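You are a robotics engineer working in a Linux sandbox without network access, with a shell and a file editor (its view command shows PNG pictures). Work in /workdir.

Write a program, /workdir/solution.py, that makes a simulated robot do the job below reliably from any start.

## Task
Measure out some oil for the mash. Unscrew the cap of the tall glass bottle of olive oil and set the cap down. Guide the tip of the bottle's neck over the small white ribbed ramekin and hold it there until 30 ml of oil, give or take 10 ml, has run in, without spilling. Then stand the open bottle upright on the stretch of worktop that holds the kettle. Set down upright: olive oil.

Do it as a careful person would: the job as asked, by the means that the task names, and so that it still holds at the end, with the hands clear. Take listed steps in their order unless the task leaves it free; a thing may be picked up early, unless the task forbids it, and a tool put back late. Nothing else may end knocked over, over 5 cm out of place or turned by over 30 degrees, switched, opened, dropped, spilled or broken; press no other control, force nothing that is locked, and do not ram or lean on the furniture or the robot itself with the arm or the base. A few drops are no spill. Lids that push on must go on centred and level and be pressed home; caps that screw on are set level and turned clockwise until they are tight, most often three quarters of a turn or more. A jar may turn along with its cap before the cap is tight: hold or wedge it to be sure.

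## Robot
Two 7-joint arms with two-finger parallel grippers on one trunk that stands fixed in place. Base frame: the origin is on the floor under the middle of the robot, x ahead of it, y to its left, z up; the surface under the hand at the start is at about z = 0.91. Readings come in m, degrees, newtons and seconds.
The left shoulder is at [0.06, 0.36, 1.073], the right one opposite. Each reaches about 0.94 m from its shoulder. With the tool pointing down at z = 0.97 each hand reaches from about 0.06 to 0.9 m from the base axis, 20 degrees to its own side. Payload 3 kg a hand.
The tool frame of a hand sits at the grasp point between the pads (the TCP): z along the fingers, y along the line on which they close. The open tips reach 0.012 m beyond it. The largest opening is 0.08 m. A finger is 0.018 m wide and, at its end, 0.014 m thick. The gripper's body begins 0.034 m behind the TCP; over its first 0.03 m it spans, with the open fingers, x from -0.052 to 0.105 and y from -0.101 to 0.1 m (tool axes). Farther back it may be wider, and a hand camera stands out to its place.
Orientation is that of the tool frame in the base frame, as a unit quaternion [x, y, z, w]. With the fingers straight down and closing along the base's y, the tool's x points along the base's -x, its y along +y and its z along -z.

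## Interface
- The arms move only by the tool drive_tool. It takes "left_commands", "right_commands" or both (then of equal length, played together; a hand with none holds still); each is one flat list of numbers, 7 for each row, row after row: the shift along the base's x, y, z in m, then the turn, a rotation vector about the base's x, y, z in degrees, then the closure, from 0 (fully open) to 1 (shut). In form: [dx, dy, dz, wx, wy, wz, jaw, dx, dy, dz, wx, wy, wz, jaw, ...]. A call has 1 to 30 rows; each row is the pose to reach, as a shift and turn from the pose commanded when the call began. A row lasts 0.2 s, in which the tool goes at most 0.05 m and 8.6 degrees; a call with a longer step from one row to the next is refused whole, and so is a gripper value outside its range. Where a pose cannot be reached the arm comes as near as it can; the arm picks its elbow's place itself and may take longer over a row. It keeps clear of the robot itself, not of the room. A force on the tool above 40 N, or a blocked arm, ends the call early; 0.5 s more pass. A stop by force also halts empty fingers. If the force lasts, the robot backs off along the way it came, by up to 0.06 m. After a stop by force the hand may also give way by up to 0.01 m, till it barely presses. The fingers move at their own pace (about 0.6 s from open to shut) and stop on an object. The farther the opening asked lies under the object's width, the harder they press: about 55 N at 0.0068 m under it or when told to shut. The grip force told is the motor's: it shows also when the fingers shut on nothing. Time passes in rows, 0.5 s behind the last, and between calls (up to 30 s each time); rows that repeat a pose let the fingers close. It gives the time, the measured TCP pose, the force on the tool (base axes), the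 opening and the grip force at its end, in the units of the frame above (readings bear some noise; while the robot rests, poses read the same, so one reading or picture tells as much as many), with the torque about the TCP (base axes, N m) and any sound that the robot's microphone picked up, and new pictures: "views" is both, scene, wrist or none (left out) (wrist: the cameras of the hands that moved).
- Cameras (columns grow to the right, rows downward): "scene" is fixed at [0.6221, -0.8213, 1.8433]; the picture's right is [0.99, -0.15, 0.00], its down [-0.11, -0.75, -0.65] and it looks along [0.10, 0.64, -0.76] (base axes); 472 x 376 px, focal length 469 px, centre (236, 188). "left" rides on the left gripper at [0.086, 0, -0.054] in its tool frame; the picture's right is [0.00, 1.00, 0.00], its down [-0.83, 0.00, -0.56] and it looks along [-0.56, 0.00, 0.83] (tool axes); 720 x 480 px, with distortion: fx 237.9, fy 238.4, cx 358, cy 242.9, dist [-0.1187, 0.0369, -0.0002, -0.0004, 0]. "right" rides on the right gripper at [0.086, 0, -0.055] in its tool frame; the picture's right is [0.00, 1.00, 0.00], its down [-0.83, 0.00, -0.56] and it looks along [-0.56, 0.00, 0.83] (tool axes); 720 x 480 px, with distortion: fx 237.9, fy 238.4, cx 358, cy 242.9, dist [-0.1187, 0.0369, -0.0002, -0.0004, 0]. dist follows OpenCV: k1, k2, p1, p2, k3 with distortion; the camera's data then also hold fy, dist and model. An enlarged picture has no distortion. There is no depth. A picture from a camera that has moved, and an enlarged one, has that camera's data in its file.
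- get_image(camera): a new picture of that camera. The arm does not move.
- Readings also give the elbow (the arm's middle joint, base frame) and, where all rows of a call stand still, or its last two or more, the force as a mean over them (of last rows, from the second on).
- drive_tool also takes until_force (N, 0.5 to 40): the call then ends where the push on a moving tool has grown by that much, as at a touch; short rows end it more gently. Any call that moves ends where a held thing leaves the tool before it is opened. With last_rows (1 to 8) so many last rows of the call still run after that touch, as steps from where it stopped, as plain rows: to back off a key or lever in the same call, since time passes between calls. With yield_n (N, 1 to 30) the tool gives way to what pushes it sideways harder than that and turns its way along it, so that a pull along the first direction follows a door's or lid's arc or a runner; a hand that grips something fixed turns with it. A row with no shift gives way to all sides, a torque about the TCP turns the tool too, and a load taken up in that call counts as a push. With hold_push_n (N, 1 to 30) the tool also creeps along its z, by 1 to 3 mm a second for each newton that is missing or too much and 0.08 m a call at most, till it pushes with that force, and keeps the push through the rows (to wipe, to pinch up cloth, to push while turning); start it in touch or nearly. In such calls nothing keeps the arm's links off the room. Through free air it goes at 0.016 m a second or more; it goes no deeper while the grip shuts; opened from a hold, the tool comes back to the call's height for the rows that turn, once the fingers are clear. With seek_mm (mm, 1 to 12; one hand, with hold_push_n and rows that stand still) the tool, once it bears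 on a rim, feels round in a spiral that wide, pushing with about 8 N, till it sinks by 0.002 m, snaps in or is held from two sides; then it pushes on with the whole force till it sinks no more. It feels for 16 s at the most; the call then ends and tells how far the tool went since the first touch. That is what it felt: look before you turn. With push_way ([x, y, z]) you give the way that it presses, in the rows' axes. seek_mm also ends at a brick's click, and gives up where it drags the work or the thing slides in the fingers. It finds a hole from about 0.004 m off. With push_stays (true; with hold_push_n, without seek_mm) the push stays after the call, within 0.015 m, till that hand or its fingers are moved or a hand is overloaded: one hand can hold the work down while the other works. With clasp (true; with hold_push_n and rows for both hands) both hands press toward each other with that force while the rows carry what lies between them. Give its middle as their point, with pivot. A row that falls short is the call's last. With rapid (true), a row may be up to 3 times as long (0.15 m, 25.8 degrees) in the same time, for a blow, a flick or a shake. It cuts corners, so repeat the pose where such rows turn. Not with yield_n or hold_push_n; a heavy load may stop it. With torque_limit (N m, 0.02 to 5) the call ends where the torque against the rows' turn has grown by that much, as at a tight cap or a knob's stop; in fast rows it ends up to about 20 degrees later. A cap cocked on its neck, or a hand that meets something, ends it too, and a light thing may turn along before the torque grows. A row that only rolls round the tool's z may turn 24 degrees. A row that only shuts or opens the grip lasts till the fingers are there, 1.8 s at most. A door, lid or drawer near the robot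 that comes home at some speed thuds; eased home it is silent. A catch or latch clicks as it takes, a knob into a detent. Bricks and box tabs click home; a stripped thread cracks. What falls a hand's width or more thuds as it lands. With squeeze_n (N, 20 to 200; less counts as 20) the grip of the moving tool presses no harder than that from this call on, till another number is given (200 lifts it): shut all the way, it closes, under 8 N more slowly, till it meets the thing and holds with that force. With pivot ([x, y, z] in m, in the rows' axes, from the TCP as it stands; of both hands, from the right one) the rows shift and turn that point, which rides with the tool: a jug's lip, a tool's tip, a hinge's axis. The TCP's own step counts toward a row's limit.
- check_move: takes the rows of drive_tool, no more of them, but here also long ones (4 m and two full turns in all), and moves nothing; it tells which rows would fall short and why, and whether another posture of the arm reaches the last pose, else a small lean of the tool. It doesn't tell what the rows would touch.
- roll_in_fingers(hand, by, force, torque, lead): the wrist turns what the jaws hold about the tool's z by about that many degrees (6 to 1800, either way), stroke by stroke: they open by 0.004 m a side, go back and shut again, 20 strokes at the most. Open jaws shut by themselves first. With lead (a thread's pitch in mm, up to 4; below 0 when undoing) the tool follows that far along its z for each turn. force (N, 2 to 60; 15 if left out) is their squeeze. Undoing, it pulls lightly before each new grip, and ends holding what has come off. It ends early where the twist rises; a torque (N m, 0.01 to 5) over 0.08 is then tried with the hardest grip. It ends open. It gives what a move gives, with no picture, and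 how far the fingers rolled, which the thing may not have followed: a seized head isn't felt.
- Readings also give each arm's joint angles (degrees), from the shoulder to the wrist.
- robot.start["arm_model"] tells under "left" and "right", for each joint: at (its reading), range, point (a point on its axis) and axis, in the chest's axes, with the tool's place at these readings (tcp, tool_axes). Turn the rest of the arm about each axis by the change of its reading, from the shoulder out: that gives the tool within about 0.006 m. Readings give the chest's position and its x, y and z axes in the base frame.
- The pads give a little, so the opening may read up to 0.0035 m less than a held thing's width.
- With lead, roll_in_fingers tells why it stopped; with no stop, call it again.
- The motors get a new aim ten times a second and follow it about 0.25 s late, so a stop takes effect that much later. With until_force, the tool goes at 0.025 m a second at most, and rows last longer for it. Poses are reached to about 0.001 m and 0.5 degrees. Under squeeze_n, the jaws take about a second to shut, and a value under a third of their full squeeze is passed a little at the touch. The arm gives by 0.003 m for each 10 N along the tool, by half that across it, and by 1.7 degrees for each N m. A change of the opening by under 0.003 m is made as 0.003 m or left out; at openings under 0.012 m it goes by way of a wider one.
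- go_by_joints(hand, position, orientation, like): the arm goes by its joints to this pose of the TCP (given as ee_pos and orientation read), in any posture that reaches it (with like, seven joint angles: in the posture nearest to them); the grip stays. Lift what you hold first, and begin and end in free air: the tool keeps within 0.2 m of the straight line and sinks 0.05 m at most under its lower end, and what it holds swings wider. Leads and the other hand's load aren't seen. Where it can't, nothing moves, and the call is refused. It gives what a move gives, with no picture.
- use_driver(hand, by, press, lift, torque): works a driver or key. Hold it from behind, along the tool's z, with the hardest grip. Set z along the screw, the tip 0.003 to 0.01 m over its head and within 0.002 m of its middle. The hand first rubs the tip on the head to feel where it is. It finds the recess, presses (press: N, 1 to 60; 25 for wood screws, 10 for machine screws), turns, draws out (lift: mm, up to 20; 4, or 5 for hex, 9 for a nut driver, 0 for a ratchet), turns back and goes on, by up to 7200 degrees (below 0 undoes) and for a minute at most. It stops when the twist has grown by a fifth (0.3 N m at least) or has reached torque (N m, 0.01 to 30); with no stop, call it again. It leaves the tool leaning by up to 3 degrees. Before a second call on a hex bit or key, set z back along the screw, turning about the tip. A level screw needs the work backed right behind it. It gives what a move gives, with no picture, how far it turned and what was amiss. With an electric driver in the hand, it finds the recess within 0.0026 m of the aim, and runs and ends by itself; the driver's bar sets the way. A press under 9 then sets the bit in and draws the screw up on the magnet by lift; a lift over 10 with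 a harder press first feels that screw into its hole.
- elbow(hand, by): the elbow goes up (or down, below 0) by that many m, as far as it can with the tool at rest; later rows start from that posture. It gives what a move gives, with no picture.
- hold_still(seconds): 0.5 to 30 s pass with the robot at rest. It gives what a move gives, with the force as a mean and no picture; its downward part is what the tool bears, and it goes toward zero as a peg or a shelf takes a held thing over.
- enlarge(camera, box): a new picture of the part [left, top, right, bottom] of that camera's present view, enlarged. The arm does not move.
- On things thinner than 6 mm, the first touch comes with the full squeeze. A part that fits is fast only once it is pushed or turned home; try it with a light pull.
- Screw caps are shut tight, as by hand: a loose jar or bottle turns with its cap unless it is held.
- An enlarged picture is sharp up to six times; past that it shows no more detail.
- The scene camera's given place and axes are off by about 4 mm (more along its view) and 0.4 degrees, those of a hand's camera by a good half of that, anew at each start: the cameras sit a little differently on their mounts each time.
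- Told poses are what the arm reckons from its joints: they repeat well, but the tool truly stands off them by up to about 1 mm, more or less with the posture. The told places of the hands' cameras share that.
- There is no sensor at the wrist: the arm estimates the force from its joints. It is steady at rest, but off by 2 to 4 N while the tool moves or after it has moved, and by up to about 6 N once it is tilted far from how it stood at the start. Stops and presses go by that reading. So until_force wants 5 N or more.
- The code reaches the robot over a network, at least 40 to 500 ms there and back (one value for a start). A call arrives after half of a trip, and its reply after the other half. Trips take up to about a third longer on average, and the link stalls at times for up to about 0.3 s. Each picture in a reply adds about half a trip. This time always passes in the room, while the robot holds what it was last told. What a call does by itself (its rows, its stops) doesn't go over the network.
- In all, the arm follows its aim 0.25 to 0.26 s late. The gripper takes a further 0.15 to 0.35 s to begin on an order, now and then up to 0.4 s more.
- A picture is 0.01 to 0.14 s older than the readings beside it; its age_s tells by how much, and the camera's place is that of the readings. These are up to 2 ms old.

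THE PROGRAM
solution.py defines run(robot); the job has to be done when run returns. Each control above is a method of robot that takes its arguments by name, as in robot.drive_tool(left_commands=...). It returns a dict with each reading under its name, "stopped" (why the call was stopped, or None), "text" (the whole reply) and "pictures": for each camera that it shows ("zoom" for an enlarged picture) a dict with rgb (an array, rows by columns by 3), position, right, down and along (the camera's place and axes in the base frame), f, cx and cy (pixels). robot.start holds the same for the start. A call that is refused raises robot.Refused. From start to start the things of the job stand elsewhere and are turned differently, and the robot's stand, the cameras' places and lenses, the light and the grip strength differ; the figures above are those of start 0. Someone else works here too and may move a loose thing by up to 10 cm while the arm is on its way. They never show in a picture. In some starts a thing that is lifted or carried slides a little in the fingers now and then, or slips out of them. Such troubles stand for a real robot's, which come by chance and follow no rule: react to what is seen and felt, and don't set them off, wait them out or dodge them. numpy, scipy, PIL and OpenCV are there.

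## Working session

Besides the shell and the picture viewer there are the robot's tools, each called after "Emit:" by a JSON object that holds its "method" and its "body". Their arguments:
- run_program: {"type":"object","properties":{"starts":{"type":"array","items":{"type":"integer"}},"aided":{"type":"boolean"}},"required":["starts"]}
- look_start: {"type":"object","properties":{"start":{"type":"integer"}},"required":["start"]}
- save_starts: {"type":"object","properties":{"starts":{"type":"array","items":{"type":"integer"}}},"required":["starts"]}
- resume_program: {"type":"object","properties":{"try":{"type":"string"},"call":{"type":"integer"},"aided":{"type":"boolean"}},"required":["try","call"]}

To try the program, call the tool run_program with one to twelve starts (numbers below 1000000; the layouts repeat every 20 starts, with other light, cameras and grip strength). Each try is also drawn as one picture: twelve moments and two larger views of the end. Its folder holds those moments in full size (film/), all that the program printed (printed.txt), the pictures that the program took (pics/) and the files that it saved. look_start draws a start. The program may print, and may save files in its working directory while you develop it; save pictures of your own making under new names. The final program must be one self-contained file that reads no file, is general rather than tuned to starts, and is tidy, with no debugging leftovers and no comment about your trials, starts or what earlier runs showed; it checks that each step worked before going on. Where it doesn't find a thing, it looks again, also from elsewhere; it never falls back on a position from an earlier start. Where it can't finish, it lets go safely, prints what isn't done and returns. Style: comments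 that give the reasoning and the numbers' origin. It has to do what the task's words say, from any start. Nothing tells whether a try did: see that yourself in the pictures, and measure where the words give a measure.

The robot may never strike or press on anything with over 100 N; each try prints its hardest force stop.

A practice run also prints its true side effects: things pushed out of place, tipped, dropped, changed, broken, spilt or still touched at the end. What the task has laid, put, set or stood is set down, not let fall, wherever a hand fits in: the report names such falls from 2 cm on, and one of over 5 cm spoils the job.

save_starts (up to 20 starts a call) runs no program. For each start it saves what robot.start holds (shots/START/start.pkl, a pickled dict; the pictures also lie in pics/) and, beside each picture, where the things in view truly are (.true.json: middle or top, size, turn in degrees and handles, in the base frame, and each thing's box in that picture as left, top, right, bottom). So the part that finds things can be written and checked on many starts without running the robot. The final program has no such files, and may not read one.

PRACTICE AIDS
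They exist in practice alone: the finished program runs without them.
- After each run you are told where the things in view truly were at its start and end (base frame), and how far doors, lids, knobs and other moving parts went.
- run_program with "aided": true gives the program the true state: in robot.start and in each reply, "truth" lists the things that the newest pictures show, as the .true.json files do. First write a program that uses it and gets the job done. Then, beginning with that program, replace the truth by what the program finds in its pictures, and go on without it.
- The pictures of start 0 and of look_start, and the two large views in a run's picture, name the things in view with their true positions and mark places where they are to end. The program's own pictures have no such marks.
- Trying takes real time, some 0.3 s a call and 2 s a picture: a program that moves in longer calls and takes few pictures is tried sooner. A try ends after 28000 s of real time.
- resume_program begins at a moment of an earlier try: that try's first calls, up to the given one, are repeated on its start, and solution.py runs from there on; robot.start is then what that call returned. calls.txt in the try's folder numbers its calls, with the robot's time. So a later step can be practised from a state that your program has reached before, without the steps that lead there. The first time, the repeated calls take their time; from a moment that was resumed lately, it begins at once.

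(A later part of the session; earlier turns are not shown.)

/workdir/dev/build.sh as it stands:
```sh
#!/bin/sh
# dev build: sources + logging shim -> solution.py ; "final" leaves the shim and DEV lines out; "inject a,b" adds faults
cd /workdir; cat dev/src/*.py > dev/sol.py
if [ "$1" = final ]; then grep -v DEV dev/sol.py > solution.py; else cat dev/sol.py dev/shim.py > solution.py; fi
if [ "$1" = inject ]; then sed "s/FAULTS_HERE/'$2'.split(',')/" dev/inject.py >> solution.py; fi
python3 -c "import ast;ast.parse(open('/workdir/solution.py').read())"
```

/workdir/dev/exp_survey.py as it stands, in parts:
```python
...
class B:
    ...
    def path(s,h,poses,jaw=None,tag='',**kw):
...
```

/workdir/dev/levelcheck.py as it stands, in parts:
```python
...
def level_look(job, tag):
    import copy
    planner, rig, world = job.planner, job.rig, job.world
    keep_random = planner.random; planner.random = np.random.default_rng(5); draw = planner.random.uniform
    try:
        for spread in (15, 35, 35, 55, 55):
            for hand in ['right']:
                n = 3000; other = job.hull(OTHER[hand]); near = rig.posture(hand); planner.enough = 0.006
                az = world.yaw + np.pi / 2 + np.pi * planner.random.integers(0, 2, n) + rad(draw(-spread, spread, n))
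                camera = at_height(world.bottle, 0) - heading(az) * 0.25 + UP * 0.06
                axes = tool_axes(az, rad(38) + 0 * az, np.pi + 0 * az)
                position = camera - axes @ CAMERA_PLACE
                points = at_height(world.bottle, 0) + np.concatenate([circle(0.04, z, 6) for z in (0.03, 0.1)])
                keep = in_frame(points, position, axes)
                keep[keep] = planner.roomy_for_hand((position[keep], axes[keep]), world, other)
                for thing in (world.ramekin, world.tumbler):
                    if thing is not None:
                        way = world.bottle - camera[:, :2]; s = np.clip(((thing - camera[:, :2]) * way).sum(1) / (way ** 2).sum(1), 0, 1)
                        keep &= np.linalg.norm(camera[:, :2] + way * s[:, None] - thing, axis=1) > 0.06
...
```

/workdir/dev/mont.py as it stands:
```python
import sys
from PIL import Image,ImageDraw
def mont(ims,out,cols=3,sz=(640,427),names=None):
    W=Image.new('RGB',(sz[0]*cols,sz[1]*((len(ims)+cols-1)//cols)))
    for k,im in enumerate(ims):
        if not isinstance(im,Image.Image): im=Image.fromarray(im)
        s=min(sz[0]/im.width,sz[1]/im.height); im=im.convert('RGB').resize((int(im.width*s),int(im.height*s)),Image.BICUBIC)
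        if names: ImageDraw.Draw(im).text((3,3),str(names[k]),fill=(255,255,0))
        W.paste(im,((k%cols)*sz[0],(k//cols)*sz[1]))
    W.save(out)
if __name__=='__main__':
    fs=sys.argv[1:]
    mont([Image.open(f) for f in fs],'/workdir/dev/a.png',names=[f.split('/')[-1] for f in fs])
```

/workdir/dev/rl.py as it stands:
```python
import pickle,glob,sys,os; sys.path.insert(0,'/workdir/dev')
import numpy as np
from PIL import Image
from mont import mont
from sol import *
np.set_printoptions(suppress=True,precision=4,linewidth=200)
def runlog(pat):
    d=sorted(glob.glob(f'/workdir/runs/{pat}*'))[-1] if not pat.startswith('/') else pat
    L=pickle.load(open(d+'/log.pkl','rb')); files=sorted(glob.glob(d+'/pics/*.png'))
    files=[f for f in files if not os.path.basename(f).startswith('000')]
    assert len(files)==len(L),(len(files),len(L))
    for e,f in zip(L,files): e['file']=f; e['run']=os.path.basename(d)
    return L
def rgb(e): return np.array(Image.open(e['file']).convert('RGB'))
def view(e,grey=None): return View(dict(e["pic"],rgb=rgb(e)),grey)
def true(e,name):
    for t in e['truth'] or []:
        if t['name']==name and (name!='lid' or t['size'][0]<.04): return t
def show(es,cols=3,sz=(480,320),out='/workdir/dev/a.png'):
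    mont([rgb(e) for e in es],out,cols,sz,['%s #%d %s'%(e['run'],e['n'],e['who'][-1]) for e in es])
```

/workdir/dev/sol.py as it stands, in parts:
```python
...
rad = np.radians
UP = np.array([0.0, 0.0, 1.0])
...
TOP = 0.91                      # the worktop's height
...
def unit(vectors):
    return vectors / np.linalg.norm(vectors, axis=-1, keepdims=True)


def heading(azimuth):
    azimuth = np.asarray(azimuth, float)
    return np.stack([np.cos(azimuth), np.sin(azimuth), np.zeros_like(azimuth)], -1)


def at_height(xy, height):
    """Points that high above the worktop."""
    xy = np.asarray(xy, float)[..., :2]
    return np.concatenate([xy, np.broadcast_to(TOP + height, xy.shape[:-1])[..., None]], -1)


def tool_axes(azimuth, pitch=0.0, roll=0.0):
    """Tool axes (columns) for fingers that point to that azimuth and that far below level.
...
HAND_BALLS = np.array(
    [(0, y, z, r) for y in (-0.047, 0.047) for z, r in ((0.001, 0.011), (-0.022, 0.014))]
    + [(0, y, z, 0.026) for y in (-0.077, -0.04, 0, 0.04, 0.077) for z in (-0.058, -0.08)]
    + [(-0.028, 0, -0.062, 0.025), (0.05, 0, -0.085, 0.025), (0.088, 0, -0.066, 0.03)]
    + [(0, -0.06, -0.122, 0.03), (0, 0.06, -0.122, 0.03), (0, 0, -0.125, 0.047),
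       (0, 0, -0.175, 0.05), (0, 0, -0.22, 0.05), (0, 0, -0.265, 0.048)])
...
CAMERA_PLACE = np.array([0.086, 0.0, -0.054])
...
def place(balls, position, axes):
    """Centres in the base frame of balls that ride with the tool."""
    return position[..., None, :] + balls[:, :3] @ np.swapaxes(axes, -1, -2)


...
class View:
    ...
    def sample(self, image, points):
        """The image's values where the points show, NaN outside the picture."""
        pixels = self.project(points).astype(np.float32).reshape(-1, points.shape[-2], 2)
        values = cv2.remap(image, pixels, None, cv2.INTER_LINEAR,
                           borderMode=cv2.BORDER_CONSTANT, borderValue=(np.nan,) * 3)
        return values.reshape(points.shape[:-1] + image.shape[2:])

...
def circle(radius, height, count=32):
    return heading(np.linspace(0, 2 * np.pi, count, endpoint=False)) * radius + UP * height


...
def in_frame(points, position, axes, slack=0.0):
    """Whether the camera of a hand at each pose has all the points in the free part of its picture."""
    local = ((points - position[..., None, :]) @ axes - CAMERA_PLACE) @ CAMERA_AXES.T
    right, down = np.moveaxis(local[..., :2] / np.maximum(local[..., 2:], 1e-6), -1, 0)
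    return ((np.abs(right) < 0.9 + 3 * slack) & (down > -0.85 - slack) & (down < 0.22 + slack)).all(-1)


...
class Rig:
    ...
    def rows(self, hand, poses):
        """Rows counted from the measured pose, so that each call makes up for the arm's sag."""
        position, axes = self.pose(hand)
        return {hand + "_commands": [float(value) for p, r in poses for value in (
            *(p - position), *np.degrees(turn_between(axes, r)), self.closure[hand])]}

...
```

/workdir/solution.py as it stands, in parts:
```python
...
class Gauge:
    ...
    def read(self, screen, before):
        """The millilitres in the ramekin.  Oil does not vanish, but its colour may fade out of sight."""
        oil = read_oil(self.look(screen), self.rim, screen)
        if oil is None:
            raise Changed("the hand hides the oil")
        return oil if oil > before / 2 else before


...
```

```bash
cd /workdir && cmp solution.py dev/final_v2.py && echo final-in-place; cd dev && sed -n 1,40p dry.py; cat > t_lv.py <<'E'
from sol import *
for pitch in (38,32,28,24):
  for h in (.06,.07):
    az=np.array([0.0]); camera=at_height([.6,0],0)-heading(az)*.25+UP*h
    axes=tool_axes(az,rad(pitch)+0*az,np.pi+0*az); position=camera-axes@CAMERA_PLACE
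    points=at_height([.6,0],0)+np.concatenate([circle(.04,z,6) for z in (.03,.1)])
    b=place(HAND_BALLS,position,axes)
    print(pitch,h,'in frame',in_frame(points,position,axes),'lowest above top %.3f'%((b[...,2]-HAND_BALLS[:,3]).min()-TOP))
E
python3 t_lv.py
```

```text
final-in-place
"""Kinematic dry run of the whole Job on random layouts, with perfect sight."""
import sys,time,io,contextlib,traceback; sys.path.insert(0,'/workdir/dev')
import sol
from tp import *
class Fake:
    class Refused(Exception): pass
    def __init__(s,n,w,seed):
        s.start=dict(truth(n%20)[0]); s.arms={h:Arm(s.start,h) for h in OTHER}; s.q=nowof(n%20); s.gap=dict.fromkeys(OTHER,.08); s.t=0; s.job=None; s.oil=0; s.least=(1,''); s.calls=0
        s.start.update(s.state())
    def state(s,stopped=None):
        d=dict(time=s.t,text='',stopped=stopped)
        for h in OTHER:
            p,R=s.arms[h].pose(s.q[h]); d.update({h+'_ee_pos':p,h+'_orientation':Rotation.from_matrix(R).as_quat(),h+'_joint angles':np.degrees(s.q[h]),h+'_finger_gap':s.gap[h]})
        return d
    def note(s,h,trail,who):
        j=s.job; s.calls+=1
        if any(k in who for k in ('touch_down','jaws','set_cap_down')) and 'hop' not in who: return
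        w=j.world
        if 'hop' not in who: w=replace(w,bottle=None)
        r=j.planner.room(h,np.array(trail),w,j.load(h),j.hull(OTHER[h]) if 'unscrew' not in who else None).min()
        if r<s.least[0]: s.least=(r,'/'.join(who[::-1]))
    def who(s): return [f.name for f in traceback.extract_stack()[:-2] if f.filename.endswith('sol.py') and f.name not in('call','drive','move','run','do','carry_on')][::-1][:3]
    def drive_tool(s,until_force=None,squeeze_n=None,**rows):
        stopped=None; j=s.job
        for k,v in rows.items():
            h=k.split('_')[0]; v=np.reshape(v,(-1,7)); p,R=s.arms[h].pose(s.q[h]); assert len(v)<=30
            st=np.diff(np.vstack([np.zeros(6),v[:,:6]]),axis=0); assert np.linalg.norm(st[:,:3],axis=1).max()<=.0501,'step'
            poses=[(p+r[:3],Rotation.from_rotvec(rad(r[3:6])).as_matrix()@R) for r in v]
            if until_force:
                z=TOP+(j.hold.height if h==j.holder else .017)
                if poses[-1][0][2]<z: poses=[x for x in poses if x[0][2]>z]+[(at_height(p,z-TOP),R)]; stopped='touch'
            tr,good=s.arms[h].follow(s.q[h],poses); s.q[h]=np.clip(tr[-1],s.arms[h].low,s.arms[h].high); s.note(h,tr,s.who())
            p,R=s.arms[h].pose(s.q[h]); o=.08*(1-v[-1,6]); s.t+=.2*len(v)+.5
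            s.gap[h]=max(o,.032 if R[2,2]<-.9 else .061 if p[2]<TOP+.2 else .026)
            if h==j.holder and j.tilt()>93.5: s.oil=min(s.oil+2,(j.tilt()-93.5)*22)
        return s.state(stopped)
    def go_by_joints(s,hand,like,**k):
        s.note(hand,np.linspace(s.q[hand],rad(like),12),s.who()); s.q[hand]=rad(like); s.t+=1.7; return s.state()
    def roll_in_fingers(s,hand,**k):
        a=s.arms[hand]; p,R=a.pose(s.q[hand]); s.q[hand]=a.follow(s.q[hand],[(p+UP*.009,R)])[0][-1]; s.q[hand][6]=rad(np.random.default_rng(s.calls).uniform(-150,60)); s.gap[hand]=.032; s.t+=30
38 0.06 in frame [False] lowest above top 0.036
38 0.07 in frame [ True] lowest above top 0.046
32 0.06 in frame [ True] lowest above top 0.035
32 0.07 in frame [ True] lowest above top 0.045
28 0.06 in frame [ True] lowest above top 0.034
28 0.07 in frame [ True] lowest above top 0.044
24 0.06 in frame [ True] lowest above top 0.033
24 0.07 in frame [ True] lowest above top 0.043
```

```bash
cd /workdir && sed -i 's/rad(38) + 0 \* az/rad(32) + 0 * az/; s/for spread in (15, 35, 35, 55, 55):/for spread in (15, 35, 35, 55, 55, 70):/' dev/levelcheck.py && cat > dev/t_lv2.py <<'E'
import sys; sys.path.insert(0,'/workdir/dev')
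from tp import *
import inspect, tp
print([k for k in vars(tp) if callable(vars(tp)[k]) and getattr(vars(tp)[k],'__module__','')=='tp'])
print(open('/workdir/dev/tp.py').read()[:1500])
E
python3 dev/t_lv2.py; sh dev/build.sh && cat dev/levelcheck.py >> solution.py && python3 -c "import ast;ast.parse(open('solution.py').read())"
```

```text
['known', 'random_world', 'nowof', 'D']
import sys,time; sys.path.insert(0,'/workdir/dev')
from lay import *; from sol import *
np.set_printoptions(suppress=True,precision=3,linewidth=200)
TUM=[(.658,-.2),(.745,-.2),(.518,-.2),(.686,-.147),(.608,-.2),(.66,-.2),(.601,-.2),(.56,-.2),(.575,-.2),(.606,-.2),(.534,-.2),(.753,-.2),(.529,-.2),(.692,-.239),(.729,-.2),(.62,-.2),(.736,-.2),(.689,-.144),(.744,-.2),(.534,-.2)]
def known(i):
    s,th=truth(i); yw=th['right kitchen unit worktop']['top'][1]; g=lambda n:np.array(th[n]['centre'][:2])
    return World(np.array([.478,yw-.261]),np.array([.898,yw-.073]),np.array(TUM[i])+[0,yw],g('ramekin'),g('olive oil bottle'),rad(th['olive oil bottle']['yaw']-90))
def random_world(seed):
    r=np.random.default_rng(seed); yw=r.choice([-.099,-.149,-.199])
    while 1:
        k=np.array([.898,yw-.073]); t=np.array([r.uniform(.52,.76),yw-r.choice([.2,.2,.2,.15,.24])])
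        b=np.array([r.uniform(.52,.81),yw+r.uniform(-.15,.24)]); m=np.array([r.uniform(.53,.78),yw+r.uniform(-.08,.23)])
        w=World(np.array([.478,yw-.261]),k,t)
        if .11<np.linalg.norm(b-m)<.32 and w.distance(at_height(b,.05),False)>.055 and w.distance(at_height(m,.03),False)>.06:
            return replace(w,ramekin=m,bottle=b,yaw=r.uniform(0,6.28))
def nowof(i):
    st=survey(i)[-1][4]; return {h:rad(st[h+'_joint angles']) for h in OTHER}
D=lambda q:np.degrees(q).round().astype(int)
if __name__=='__main__':
    a,b=map(int,sys.argv[1:3])
    for n in range(a,b):
        w=known(n) if n<20 else random_world(n)
```

Emit:
{"method": "run_program", "body": {"starts": [73,47,81,83,85,88,89,90,91,95], "aided": true}}

```text
start 73: the program ran to its end; ended at 394 s after 322 calls; force stops 0; side effects: none; picture: runs/040_start73/film.png
truly, at the start (base frame, m): olive oil bottle middle [0.768, -0.089, 1.054], turned -115.0 degrees; ramekin middle [0.658, -0.119, 0.933], turned -104.0 degrees; right kitchen unit worktop top [0.788, -0.199, 0.91], turned -90.0 degrees; lid middle [0.768, -0.089, 1.191], turned -115.0 degrees; kettle lid middle [0.898, -0.276, 1.125], turned to -0.0 degrees (shut 0.0, open 82.0)
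truly, at the end (base frame, m): olive oil bottle middle [0.543, -0.021, 1.054], turned -132.0 degrees; ramekin middle [0.658, -0.119, 0.933], turned -104.0 degrees; right kitchen unit worktop top [0.788, -0.199, 0.91], turned -90.0 degrees
truly, parts that move: kettle lid turns from 0 (shut) to 82 (open) degrees: -0 at the start, -0 to -0 on the way, -0 at the end; kettle switch turns from 0 (shut) to 14 (open) degrees: 0 at the start, 0 to 0 on the way, 0 at the end; kitchen unit cupboard drawer slides from 0 (shut) to 475 (open) mm: 0 at the start, 0 to 0 on the way, 0 at the end; tap spout turns from 0 (shut) to 60 (open) degrees: 0 at the start, 0 to 0 on the way, 0 at the end; microwave door turns from 0 (shut) to 100 (open) degrees: 0 at the start, 0 to 0 on the way, 0 at the end
LEVEL before right 15
Planning anew: the bottle now stands where there is room to work.
Planning anew: the load slipped out of the fingers.
LEVEL after right 15
Done: 30 ml of oil are in the ramekin, and the open bottle stands on the worktop.

start 47: the program ran to its end; ended at 317 s after 292 calls; force stops 0; side effects: none; picture: runs/040_start47/film.png
truly, at the start (base frame, m): olive oil bottle middle [0.664, -0.147, 1.054], turned 60.0 degrees; ramekin middle [0.532, -0.103, 0.933], turned -163.0 degrees; right kitchen unit worktop top [0.788, -0.149, 0.91], turned -90.0 degrees; lid middle [0.664, -0.147, 1.191], turned 60.0 degrees
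truly, at the end (base frame, m): olive oil bottle middle [0.684, -0.083, 1.054], turned 96.0 degrees; ramekin middle [0.532, -0.103, 0.933], turned -163.0 degrees; right kitchen unit worktop top [0.788, -0.149, 0.91], turned -90.0 degrees
truly, parts that move: kettle lid turns from 0 (shut) to 82 (open) degrees: -0 at the start, -0 to -0 on the way, -0 at the end; kettle switch turns from 0 (shut) to 14 (open) degrees: 0 at the start, 0 to 0 on the way, 0 at the end; kitchen unit cupboard drawer slides from 0 (shut) to 475 (open) mm: 0 at the start, 0 to 0 on the way, 0 at the end; microwave door turns from 0 (shut) to 100 (open) degrees: 0 at the start, 0 to 0 on the way, 0 at the end; right wall cupboard cupboard door turns from 0 (shut) to 94 (open) degrees: 0 at the start, 0 to 0 on the way, 0 at the end; third wall cupboard cupboard door turns from 0 (shut) to 94 (open) degrees: 0 at the start, 0 to 0 on the way, 0 at the end
LEVEL before right 15
Planning anew: the bottle now stands where there is room to work.
LEVEL after right 15
Done: 28 ml of oil are in the ramekin, and the open bottle stands on the worktop.

start 81: the program ran to its end; ended at 273 s after 227 calls; force stops 0; side effects: none; picture: runs/040_start81/film.png
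truly, at the start (base frame, m): olive oil bottle middle [0.605, -0.04, 1.054], turned -72.0 degrees; ramekin middle [0.696, -0.24, 0.933], turned -104.0 degrees; right kitchen unit worktop top [0.788, -0.199, 0.91], turned -90.0 degrees; lid middle [0.605, -0.04, 1.191], turned -72.0 degrees
truly, at the end (base frame, m): olive oil bottle middle [0.639, -0.103, 1.054], turned -66.0 degrees; ramekin middle [0.696, -0.24, 0.933], turned -104.0 degrees; right kitchen unit worktop top [0.788, -0.199, 0.91], turned -90.0 degrees
truly, parts that move: kettle lid turns from 0 (shut) to 82 (open) degrees: -0 at the start, -0 to -0 on the way, -0 at the end; kettle switch turns from 0 (shut) to 14 (open) degrees: 0 at the start, 0 to 0 on the way, 0 at the end; kitchen unit cupboard drawer slides from 0 (shut) to 475 (open) mm: 0 at the start, 0 to 0 on the way, 0 at the end; microwave door turns from 0 (shut) to 100 (open) degrees: 0 at the start, 0 to 0 on the way, 0 at the end; tap spout turns from 0 (shut) to 60 (open) degrees: 0 at the start, 0 to 0 on the way, 0 at the end
LEVEL before right 15
LEVEL after right 35
Done: 28 ml of oil are in the ramekin, and the open bottle stands on the worktop.

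start 83: the program ran to its end; ended at 262 s after 269 calls; force stops 0; side effects: none; picture: runs/040_start83/film.png
truly, at the start (base frame, m): olive oil bottle middle [0.579, 0.043, 1.054], turned 38.0 degrees; ramekin middle [0.754, -0.005, 0.933], turned -149.0 degrees; right kitchen unit worktop top [0.788, -0.149, 0.91], turned -90.0 degrees; lid middle [0.579, 0.043, 1.191], turned 38.0 degrees; tumbler middle [0.69, -0.297, 0.956], turned 180.0 degrees
truly, at the end (base frame, m): olive oil bottle middle [0.61, 0.049, 1.054], turned 72.0 degrees; ramekin middle [0.754, -0.005, 0.933], turned -149.0 degrees; right kitchen unit worktop top [0.788, -0.149, 0.91], turned -90.0 degrees
truly, parts that move: kettle lid turns from 0 (shut) to 82 (open) degrees: -0 at the start, -0 to -0 on the way, -0 at the end; kettle switch turns from 0 (shut) to 14 (open) degrees: 0 at the start, 0 to 0 on the way, 0 at the end; kitchen unit cupboard drawer slides from 0 (shut) to 475 (open) mm: 0 at the start, 0 to 0 on the way, 0 at the end; tap spout turns from 0 (shut) to 60 (open) degrees: 0 at the start, 0 to 0 on the way, 0 at the end
LEVEL before right 15
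LEVEL after right 15
Done: 31 ml of oil are in the ramekin, and the open bottle stands on the worktop.

start 85: the program ran to its end; ended at 292 s after 244 calls; force stops 0; side effects: none; picture: runs/040_start85/film.png
truly, at the start (base frame, m): olive oil bottle middle [0.642, -0.133, 1.054], turned -73.0 degrees; ramekin middle [0.765, 0.094, 0.933], turned -39.0 degrees; right kitchen unit worktop top [0.788, -0.099, 0.91], turned -90.0 degrees; lid middle [0.642, -0.133, 1.191], turned -73.0 degrees; tumbler middle [0.663, -0.3, 0.956], turned 180.0 degrees
truly, at the end (base frame, m): olive oil bottle middle [0.734, -0.053, 1.054], turned -103.0 degrees; ramekin middle [0.765, 0.094, 0.933], turned -39.0 degrees; right kitchen unit worktop top [0.788, -0.099, 0.91], turned -90.0 degrees
truly, parts that move: microwave door turns from 0 (shut) to 100 (open) degrees: 0 at the start, 0 to 0 on the way, 0 at the end; kettle switch turns from 0 (shut) to 14 (open) degrees: 0 at the start, 0 to 0 on the way, 0 at the end; kitchen unit cupboard drawer slides from 0 (shut) to 475 (open) mm: 0 at the start, 0 to 0 on the way, 0 at the end; kettle lid turns from 0 (shut) to 82 (open) degrees: -0 at the start, -0 to -0 on the way, -0 at the end; third wall cupboard cupboard door turns from 0 (shut) to 94 (open) degrees: 0 at the start, 0 to 0 on the way, 0 at the end; right wall cupboard cupboard door turns from 0 (shut) to 94 (open) degrees: 0 at the start, 0 to 0 on the way, 0 at the end
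LEVEL before right 35
LEVEL after right 35
Done: 26 ml of oil are in the ramekin, and the open bottle stands on the worktop.

start 88: the program ran to its end; ended at 313 s after 302 calls; force stops 0; side effects: none; picture: runs/040_start88/film.png
truly, at the start (base frame, m): olive oil bottle middle [0.503, -0.121, 1.054], turned 95.0 degrees; ramekin middle [0.69, 0.055, 0.933], turned -31.0 degrees; right kitchen unit worktop top [0.788, -0.149, 0.91], turned -90.0 degrees; lid middle [0.503, -0.121, 1.191], turned 95.0 degrees
truly, at the end (base frame, m): olive oil bottle middle [0.538, 0.047, 1.054], turned 173.0 degrees; ramekin middle [0.69, 0.055, 0.933], turned -31.0 degrees; right kitchen unit worktop top [0.788, -0.149, 0.91], turned -90.0 degrees
truly, parts that move: kettle switch turns from 0 (shut) to 14 (open) degrees: 0 at the start, 0 to 0 on the way, 0 at the end; kitchen unit cupboard drawer slides from 0 (shut) to 475 (open) mm: 0 at the start, 0 to 0 on the way, 0 at the end; kettle lid turns from 0 (shut) to 82 (open) degrees: -0 at the start, -0 to -0 on the way, -0 at the end; microwave door turns from 0 (shut) to 100 (open) degrees: 0 at the start, 0 to 0 on the way, 0 at the end; microwave turntable turns from 0 (shut) to 90 (open) degrees: 0 at the start, 0 to 0 on the way, 0 at the end
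LEVEL before right 15
LEVEL after right 15
Done: 33 ml of oil are in the ramekin, and the open bottle stands on the worktop.

start 89: the program ran to its end; ended at 262 s after 272 calls; force stops 0; side effects: none; picture: runs/040_start89/film.png
truly, at the start (base frame, m): olive oil bottle middle [0.632, 0.14, 1.054], turned 78.0 degrees; ramekin middle [0.527, -0.144, 0.933], turned -84.0 degrees; right kitchen unit worktop top [0.788, -0.099, 0.91], turned -90.0 degrees; lid middle [0.632, 0.14, 1.191], turned 78.0 degrees; tumbler middle [0.609, -0.3, 0.956], turned -180.0 degrees; kettle lid middle [0.899, -0.175, 1.125], turned to -0.0 degrees (shut 0.0, open 82.0)
truly, at the end (base frame, m): olive oil bottle middle [0.605, 0.046, 1.054], turned 104.0 degrees; ramekin middle [0.527, -0.144, 0.933], turned -84.0 degrees; right kitchen unit worktop top [0.788, -0.099, 0.91], turned -90.0 degrees
truly, parts that move: kettle lid turns from 0 (shut) to 82 (open) degrees: -0 at the start, -0 to -0 on the way, -0 at the end; kettle switch turns from 0 (shut) to 14 (open) degrees: 0 at the start, 0 to 0 on the way, 0 at the end; kitchen unit cupboard drawer slides from 0 (shut) to 475 (open) mm: 0 at the start, 0 to 0 on the way, 0 at the end; microwave door turns from 0 (shut) to 100 (open) degrees: 0 at the start, 0 to 0 on the way, 0 at the end; tap spout turns from 0 (shut) to 60 (open) degrees: 0 at the start, 0 to 0 on the way, 0 at the end
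LEVEL before right 15
LEVEL after right 15
Done: 30 ml of oil are in the ramekin, and the open bottle stands on the worktop.

start 90: the program ran to its end; ended at 303 s after 271 calls; force stops 0; side effects: none; picture: runs/040_start90/film.png
truly, at the start (base frame, m): olive oil bottle middle [0.617, -0.077, 1.054], turned 162.0 degrees; ramekin middle [0.673, 0.059, 0.933], turned 178.0 degrees; right kitchen unit worktop top [0.788, -0.099, 0.91], turned -90.0 degrees; lid middle [0.617, -0.077, 1.191], turned 162.0 degrees
truly, at the end (base frame, m): olive oil bottle middle [0.53, 0.107, 1.054], turned -108.0 degrees; ramekin middle [0.673, 0.059, 0.933], turned 178.0 degrees; right kitchen unit worktop top [0.788, -0.099, 0.91], turned -90.0 degrees
truly, parts that move: kettle switch turns from 0 (shut) to 14 (open) degrees: 0 at the start, 0 to 0 on the way, 0 at the end; kettle lid turns from 0 (shut) to 82 (open) degrees: -0 at the start, -0 to -0 on the way, -0 at the end; microwave door turns from 0 (shut) to 100 (open) degrees: 0 at the start, 0 to 0 on the way, 0 at the end; kitchen unit cupboard drawer slides from 0 (shut) to 475 (open) mm: 0 at the start, 0 to 0 on the way, 0 at the end; microwave turntable turns from 0 (shut) to 90 (open) degrees: 0 at the start, 0 to 0 on the way, 0 at the end
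LEVEL before right 15
LEVEL after right 15
Done: 30 ml of oil are in the ramekin, and the open bottle stands on the worktop.

start 91: the program ran to its end; ended at 371 s after 266 calls; force stops 0; side effects: none; picture: runs/040_start91/film.png
truly, at the start (base frame, m): olive oil bottle middle [0.59, -0.092, 1.054], turned 23.0 degrees; ramekin middle [0.736, -0.029, 0.933], turned -67.0 degrees; right kitchen unit worktop top [0.788, -0.149, 0.91], turned -90.0 degrees; lid middle [0.59, -0.092, 1.191], turned 23.0 degrees
truly, at the end (base frame, m): olive oil bottle middle [0.593, -0.074, 1.054], turned 18.0 degrees; ramekin middle [0.736, -0.029, 0.933], turned -67.0 degrees; right kitchen unit worktop top [0.788, -0.149, 0.91], turned -90.0 degrees
truly, parts that move: kettle lid turns from 0 (shut) to 82 (open) degrees: -0 at the start, -0 to -0 on the way, -0 at the end; kettle switch turns from 0 (shut) to 14 (open) degrees: 0 at the start, 0 to 0 on the way, 0 at the end; kitchen unit cupboard drawer slides from 0 (shut) to 475 (open) mm: 0 at the start, 0 to 0 on the way, 0 at the end; tap lever turns from 0 (shut) to 40 (open) degrees: -0 at the start, -0 to -0 on the way, -0 at the end; tap spout turns from 0 (shut) to 60 (open) degrees: 0 at the start, 0 to 0 on the way, 0 at the end
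LEVEL before right 15
LEVEL after right 15
Done: 31 ml of oil are in the ramekin, and the open bottle stands on the worktop.

start 95: the program ran to its end; ended at 354 s after 214 calls; force stops 0; side effects: none; picture: runs/040_start95/film.png
truly, at the start (base frame, m): olive oil bottle middle [0.632, -0.059, 1.054], turned 86.0 degrees; ramekin middle [0.758, 0.042, 0.933], turned 174.0 degrees; right kitchen unit worktop top [0.788, -0.149, 0.91], turned -90.0 degrees; lid middle [0.632, -0.059, 1.191], turned 86.0 degrees; kettle lid middle [0.898, -0.226, 1.125], turned to -0.0 degrees (shut 0.0, open 82.0); tumbler middle [0.622, -0.35, 0.956], turned 180.0 degrees
truly, at the end (base frame, m): olive oil bottle middle [0.626, -0.031, 1.054], turned 120.0 degrees; ramekin middle [0.758, 0.042, 0.933], turned 174.0 degrees; right kitchen unit worktop top [0.788, -0.149, 0.91], turned -90.0 degrees
truly, parts that move: kettle lid turns from 0 (shut) to 82 (open) degrees: -0 at the start, -0 to -0 on the way, -0 at the end; kettle switch turns from 0 (shut) to 14 (open) degrees: 0 at the start, 0 to 0 on the way, 0 at the end; kitchen unit cupboard drawer slides from 0 (shut) to 475 (open) mm: 0 at the start, 0 to 0 on the way, 0 at the end; third wall cupboard cupboard door turns from 0 (shut) to 94 (open) degrees: 0 at the start, 0 to 0 on the way, 0 at the end; tap spout turns from 0 (shut) to 60 (open) degrees: 0 at the start, 0 to 0 on the way, 0 at the end; microwave door turns from 0 (shut) to 100 (open) degrees: 0 at the start, 0 to 0 on the way, 0 at the end; tap lever turns from 0 (shut) to 40 (open) degrees: -0 at the start, -0 to -0 on the way, -0 at the end
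LEVEL before right 15
LEVEL after right 15
Done: 31 ml of oil are in the ramekin, and the open bottle stands on the worktop.
```

```bash
cd /workdir && cp dev/final_v2.py solution.py && grep -H "LEVEL" runs/040*/log.txt
```

```text
runs/040_start47/log.txt:LEVEL before right 15
runs/040_start47/log.txt:LEVEL after right 15
runs/040_start73/log.txt:LEVEL before right 15
runs/040_start73/log.txt:LEVEL after right 15
runs/040_start81/log.txt:LEVEL before right 15
runs/040_start81/log.txt:LEVEL after right 35
runs/040_start83/log.txt:LEVEL before right 15
runs/040_start83/log.txt:LEVEL after right 15
runs/040_start85/log.txt:LEVEL before right 35
runs/040_start85/log.txt:LEVEL after right 35
runs/040_start88/log.txt:LEVEL before right 15
runs/040_start88/log.txt:LEVEL after right 15
runs/040_start89/log.txt:LEVEL before right 15
runs/040_start89/log.txt:LEVEL after right 15
runs/040_start90/log.txt:LEVEL before right 15
runs/040_start90/log.txt:LEVEL after right 15
runs/040_start91/log.txt:LEVEL before right 15
runs/040_start91/log.txt:LEVEL after right 15
runs/040_start95/log.txt:LEVEL before right 15
runs/040_start95/log.txt:LEVEL after right 15
```

```bash
cd /workdir/dev && grep -n "slipped" -B8 -A4 ../runs/040_start73/log.txt | cut -c1-260; cat > lev7.py <<'E'
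from rl import *
import re
from PIL import ImageDraw
S=.0002; ims=[];lab=[];rows=[]
A=56**2-(4-np.pi)*12.5**2
for d in sorted(glob.glob('/workdir/runs/%s*'%sys.argv[1])):
    L=runlog(d); es=[e for e in L if 'level_picture' in e['who']]; txt=open(d+'/log.txt').read()
    if len(es)<2: continue
    strips=[];lv=[]
    for e in es:
        t=true(e,'olive oil bottle'); v=view(e); foot=at_height(t['centre'],0)
        n=heading(rad(t['yaw'])+np.array([0,2])*np.pi/2); n=n[(n@(v.origin-foot)).argmax()]; s=np.cross(UP,n)
        hs=np.arange(.075,.025,-S); us=np.arange(-.045,.045,S)
        P=foot+.028*n+hs[:,None,None]*UP+us[None,:,None]*s        # the near inner wall
        im=np.nan_to_num(v.sample(v.rgb,P)); strips.append(im)
        G=np.log(im[:,150:300]+8).mean(2); g=np.median(G[:-4]-G[4:],1); i=g.argmax()
        # the lowest strong edge is the oil's near edge
        strong=[j for j in range(1,len(g)-1) if g[j]>.45*g.max() and g[j]>=g[j-1] and g[j]>=g[j+1]]; i=strong[-1]
        lv.append(hs[i+2]*1e3)
    im=np.hstack([np.clip(255*(x/np.percentile(x,97))**.6,0,255) for x in strips]).astype(np.uint8)
    I=Image.fromarray(im); D=ImageDraw.Draw(I)
    for k,l in enumerate(lv): y=(75-l)/.2; D.line([k*450+200,y,k*450+250,y],fill=(255,0,0))
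    g=float(re.findall(r'DEV oil ([\d.]+)',txt)[-1]); ml=(lv[0]-lv[1])*A/1e3
    rim=np.array([float(x) for x in re.findall(r'DEV gauge \[([^\]]+)\]',txt)[-1].split()]); e=[e for e in L if 'read' in e['who']][-1]; sight=rim-np.array(e['pic']['position'])
    print(d[-8:],np.round(lv,1),'ml %.1f gauge %.1f diff %+.1f'%(ml,g,ml-g),'dist %.2f elev %.0f rimz %.4f'%(np.linalg.norm(sight),np.degrees(np.arcsin(-unit(sight)[2])),rim[2]),e['camera']); rows.append((ml,g))
    ims.append(I); lab.append(d[-8:])
r=np.array(rows); print('mean diff %.1f sd %.1f'%((r[:,0]-r[:,1]).mean(),(r[:,0]-r[:,1]).std(ddof=1)))
mont(ims,'/workdir/dev/a.png',2,(900,252),lab)
E
python3 lev7.py 040
```

```text
203-      TRUE lid (0.682, -0.202, 1.214, -139.0, 11)
204-#117 170.6 set_cap_down/travel/hop go_by r [0.6681, -0.2193, 1.1686] F[1.8, 0.0, 0.8] gap 0.0323 q[-1, 6, 16, 100, -9, 66, -102] dq 2.4
205-      TRUE lid (0.669, -0.221, 1.164, -173.0, 11)
206-#118 172.2 set_cap_down/travel/hop go_by r [0.6461, -0.2453, 1.1196] F[1.7, 1.1, 0.7] gap 0.0319 q[-2, 2, 14, 112, -6, 57, -70] dq 4.4
207-      TRUE lid (0.648, -0.247, 1.114, 154.0, 11)
208-#119 173.9 set_cap_down/travel/hop go_by r [0.6628, -0.2834, 1.009] F[2.1, -0.5, -2.7] gap 0.0239 q[3, 13, 5, 112, -2, 54, -45] dq 7.1 STOP stopped (right hand): the held thing left the tool; the commanded pose is now the measured one TEXT heard: thud
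209-      TRUE olive oil bottle (0.614, -0.013, 1.054, -124.0, 0)
210-      TRUE lid (0.792, -0.255, 0.92, 82.0, 180)
211:Planning anew: the load slipped out of the fingers.
212-#120 175.6 park/travel/hop go_by r [0.6472, -0.2766, 1.2207] F[1.6, -0.8, -0.6] gap 0.0008 q[5, 1, 4, 97, -2, 75, -18] dq 0.5
213-      TRUE olive oil bottle (0.613, -0.013, 1.054, -124.0, 0)
214-#121 177.1 park/travel/hop go_by r [0.5453, -0.2797, 1.4154] F[2.7, 0.7, 0.6] gap 0.0008 q[4, -10, 5, 81, -1, 97, 9] dq 1.0
215-#122  take_stock/locate_ramekin enlar right
_start47 [56.6 46.6] ml 30.0 gauge 28.3 diff +1.7 dist 0.26 elev 49 rimz 0.9557 right
_start73 [47.6 36.6] ml 33.0 gauge 30.0 diff +3.0 dist 0.25 elev 44 rimz 0.9599 right
_start81 [53.2 44. ] ml 27.6 gauge 27.8 diff -0.2 dist 0.35 elev 52 rimz 0.9582 right
_start83 [47.6 36.6] ml 33.0 gauge 31.4 diff +1.6 dist 0.31 elev 47 rimz 0.9589 right
_start85 [50.6 42.4] ml 24.6 gauge 26.1 diff -1.5 dist 0.38 elev 54 rimz 0.9555 right
_start88 [51. 40.] ml 33.0 gauge 33.1 diff -0.1 dist 0.33 elev 49 rimz 0.9552 right
_start89 [56.4 45.6] ml 32.4 gauge 29.6 diff +2.8 dist 0.28 elev 54 rimz 0.9607 left
_start90 [46.8 35.2] ml 34.8 gauge 29.6 diff +5.2 dist 0.37 elev 47 rimz 0.9556 right
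_start91 [42.4 32.2] ml 30.6 gauge 31.4 diff -0.8 dist 0.26 elev 43 rimz 0.9588 left
_start95 [42. 32.] ml 30.0 gauge 31.4 diff -1.4 dist 0.33 elev 52 rimz 0.9548 right
mean diff 1.0 sd 2.2
```

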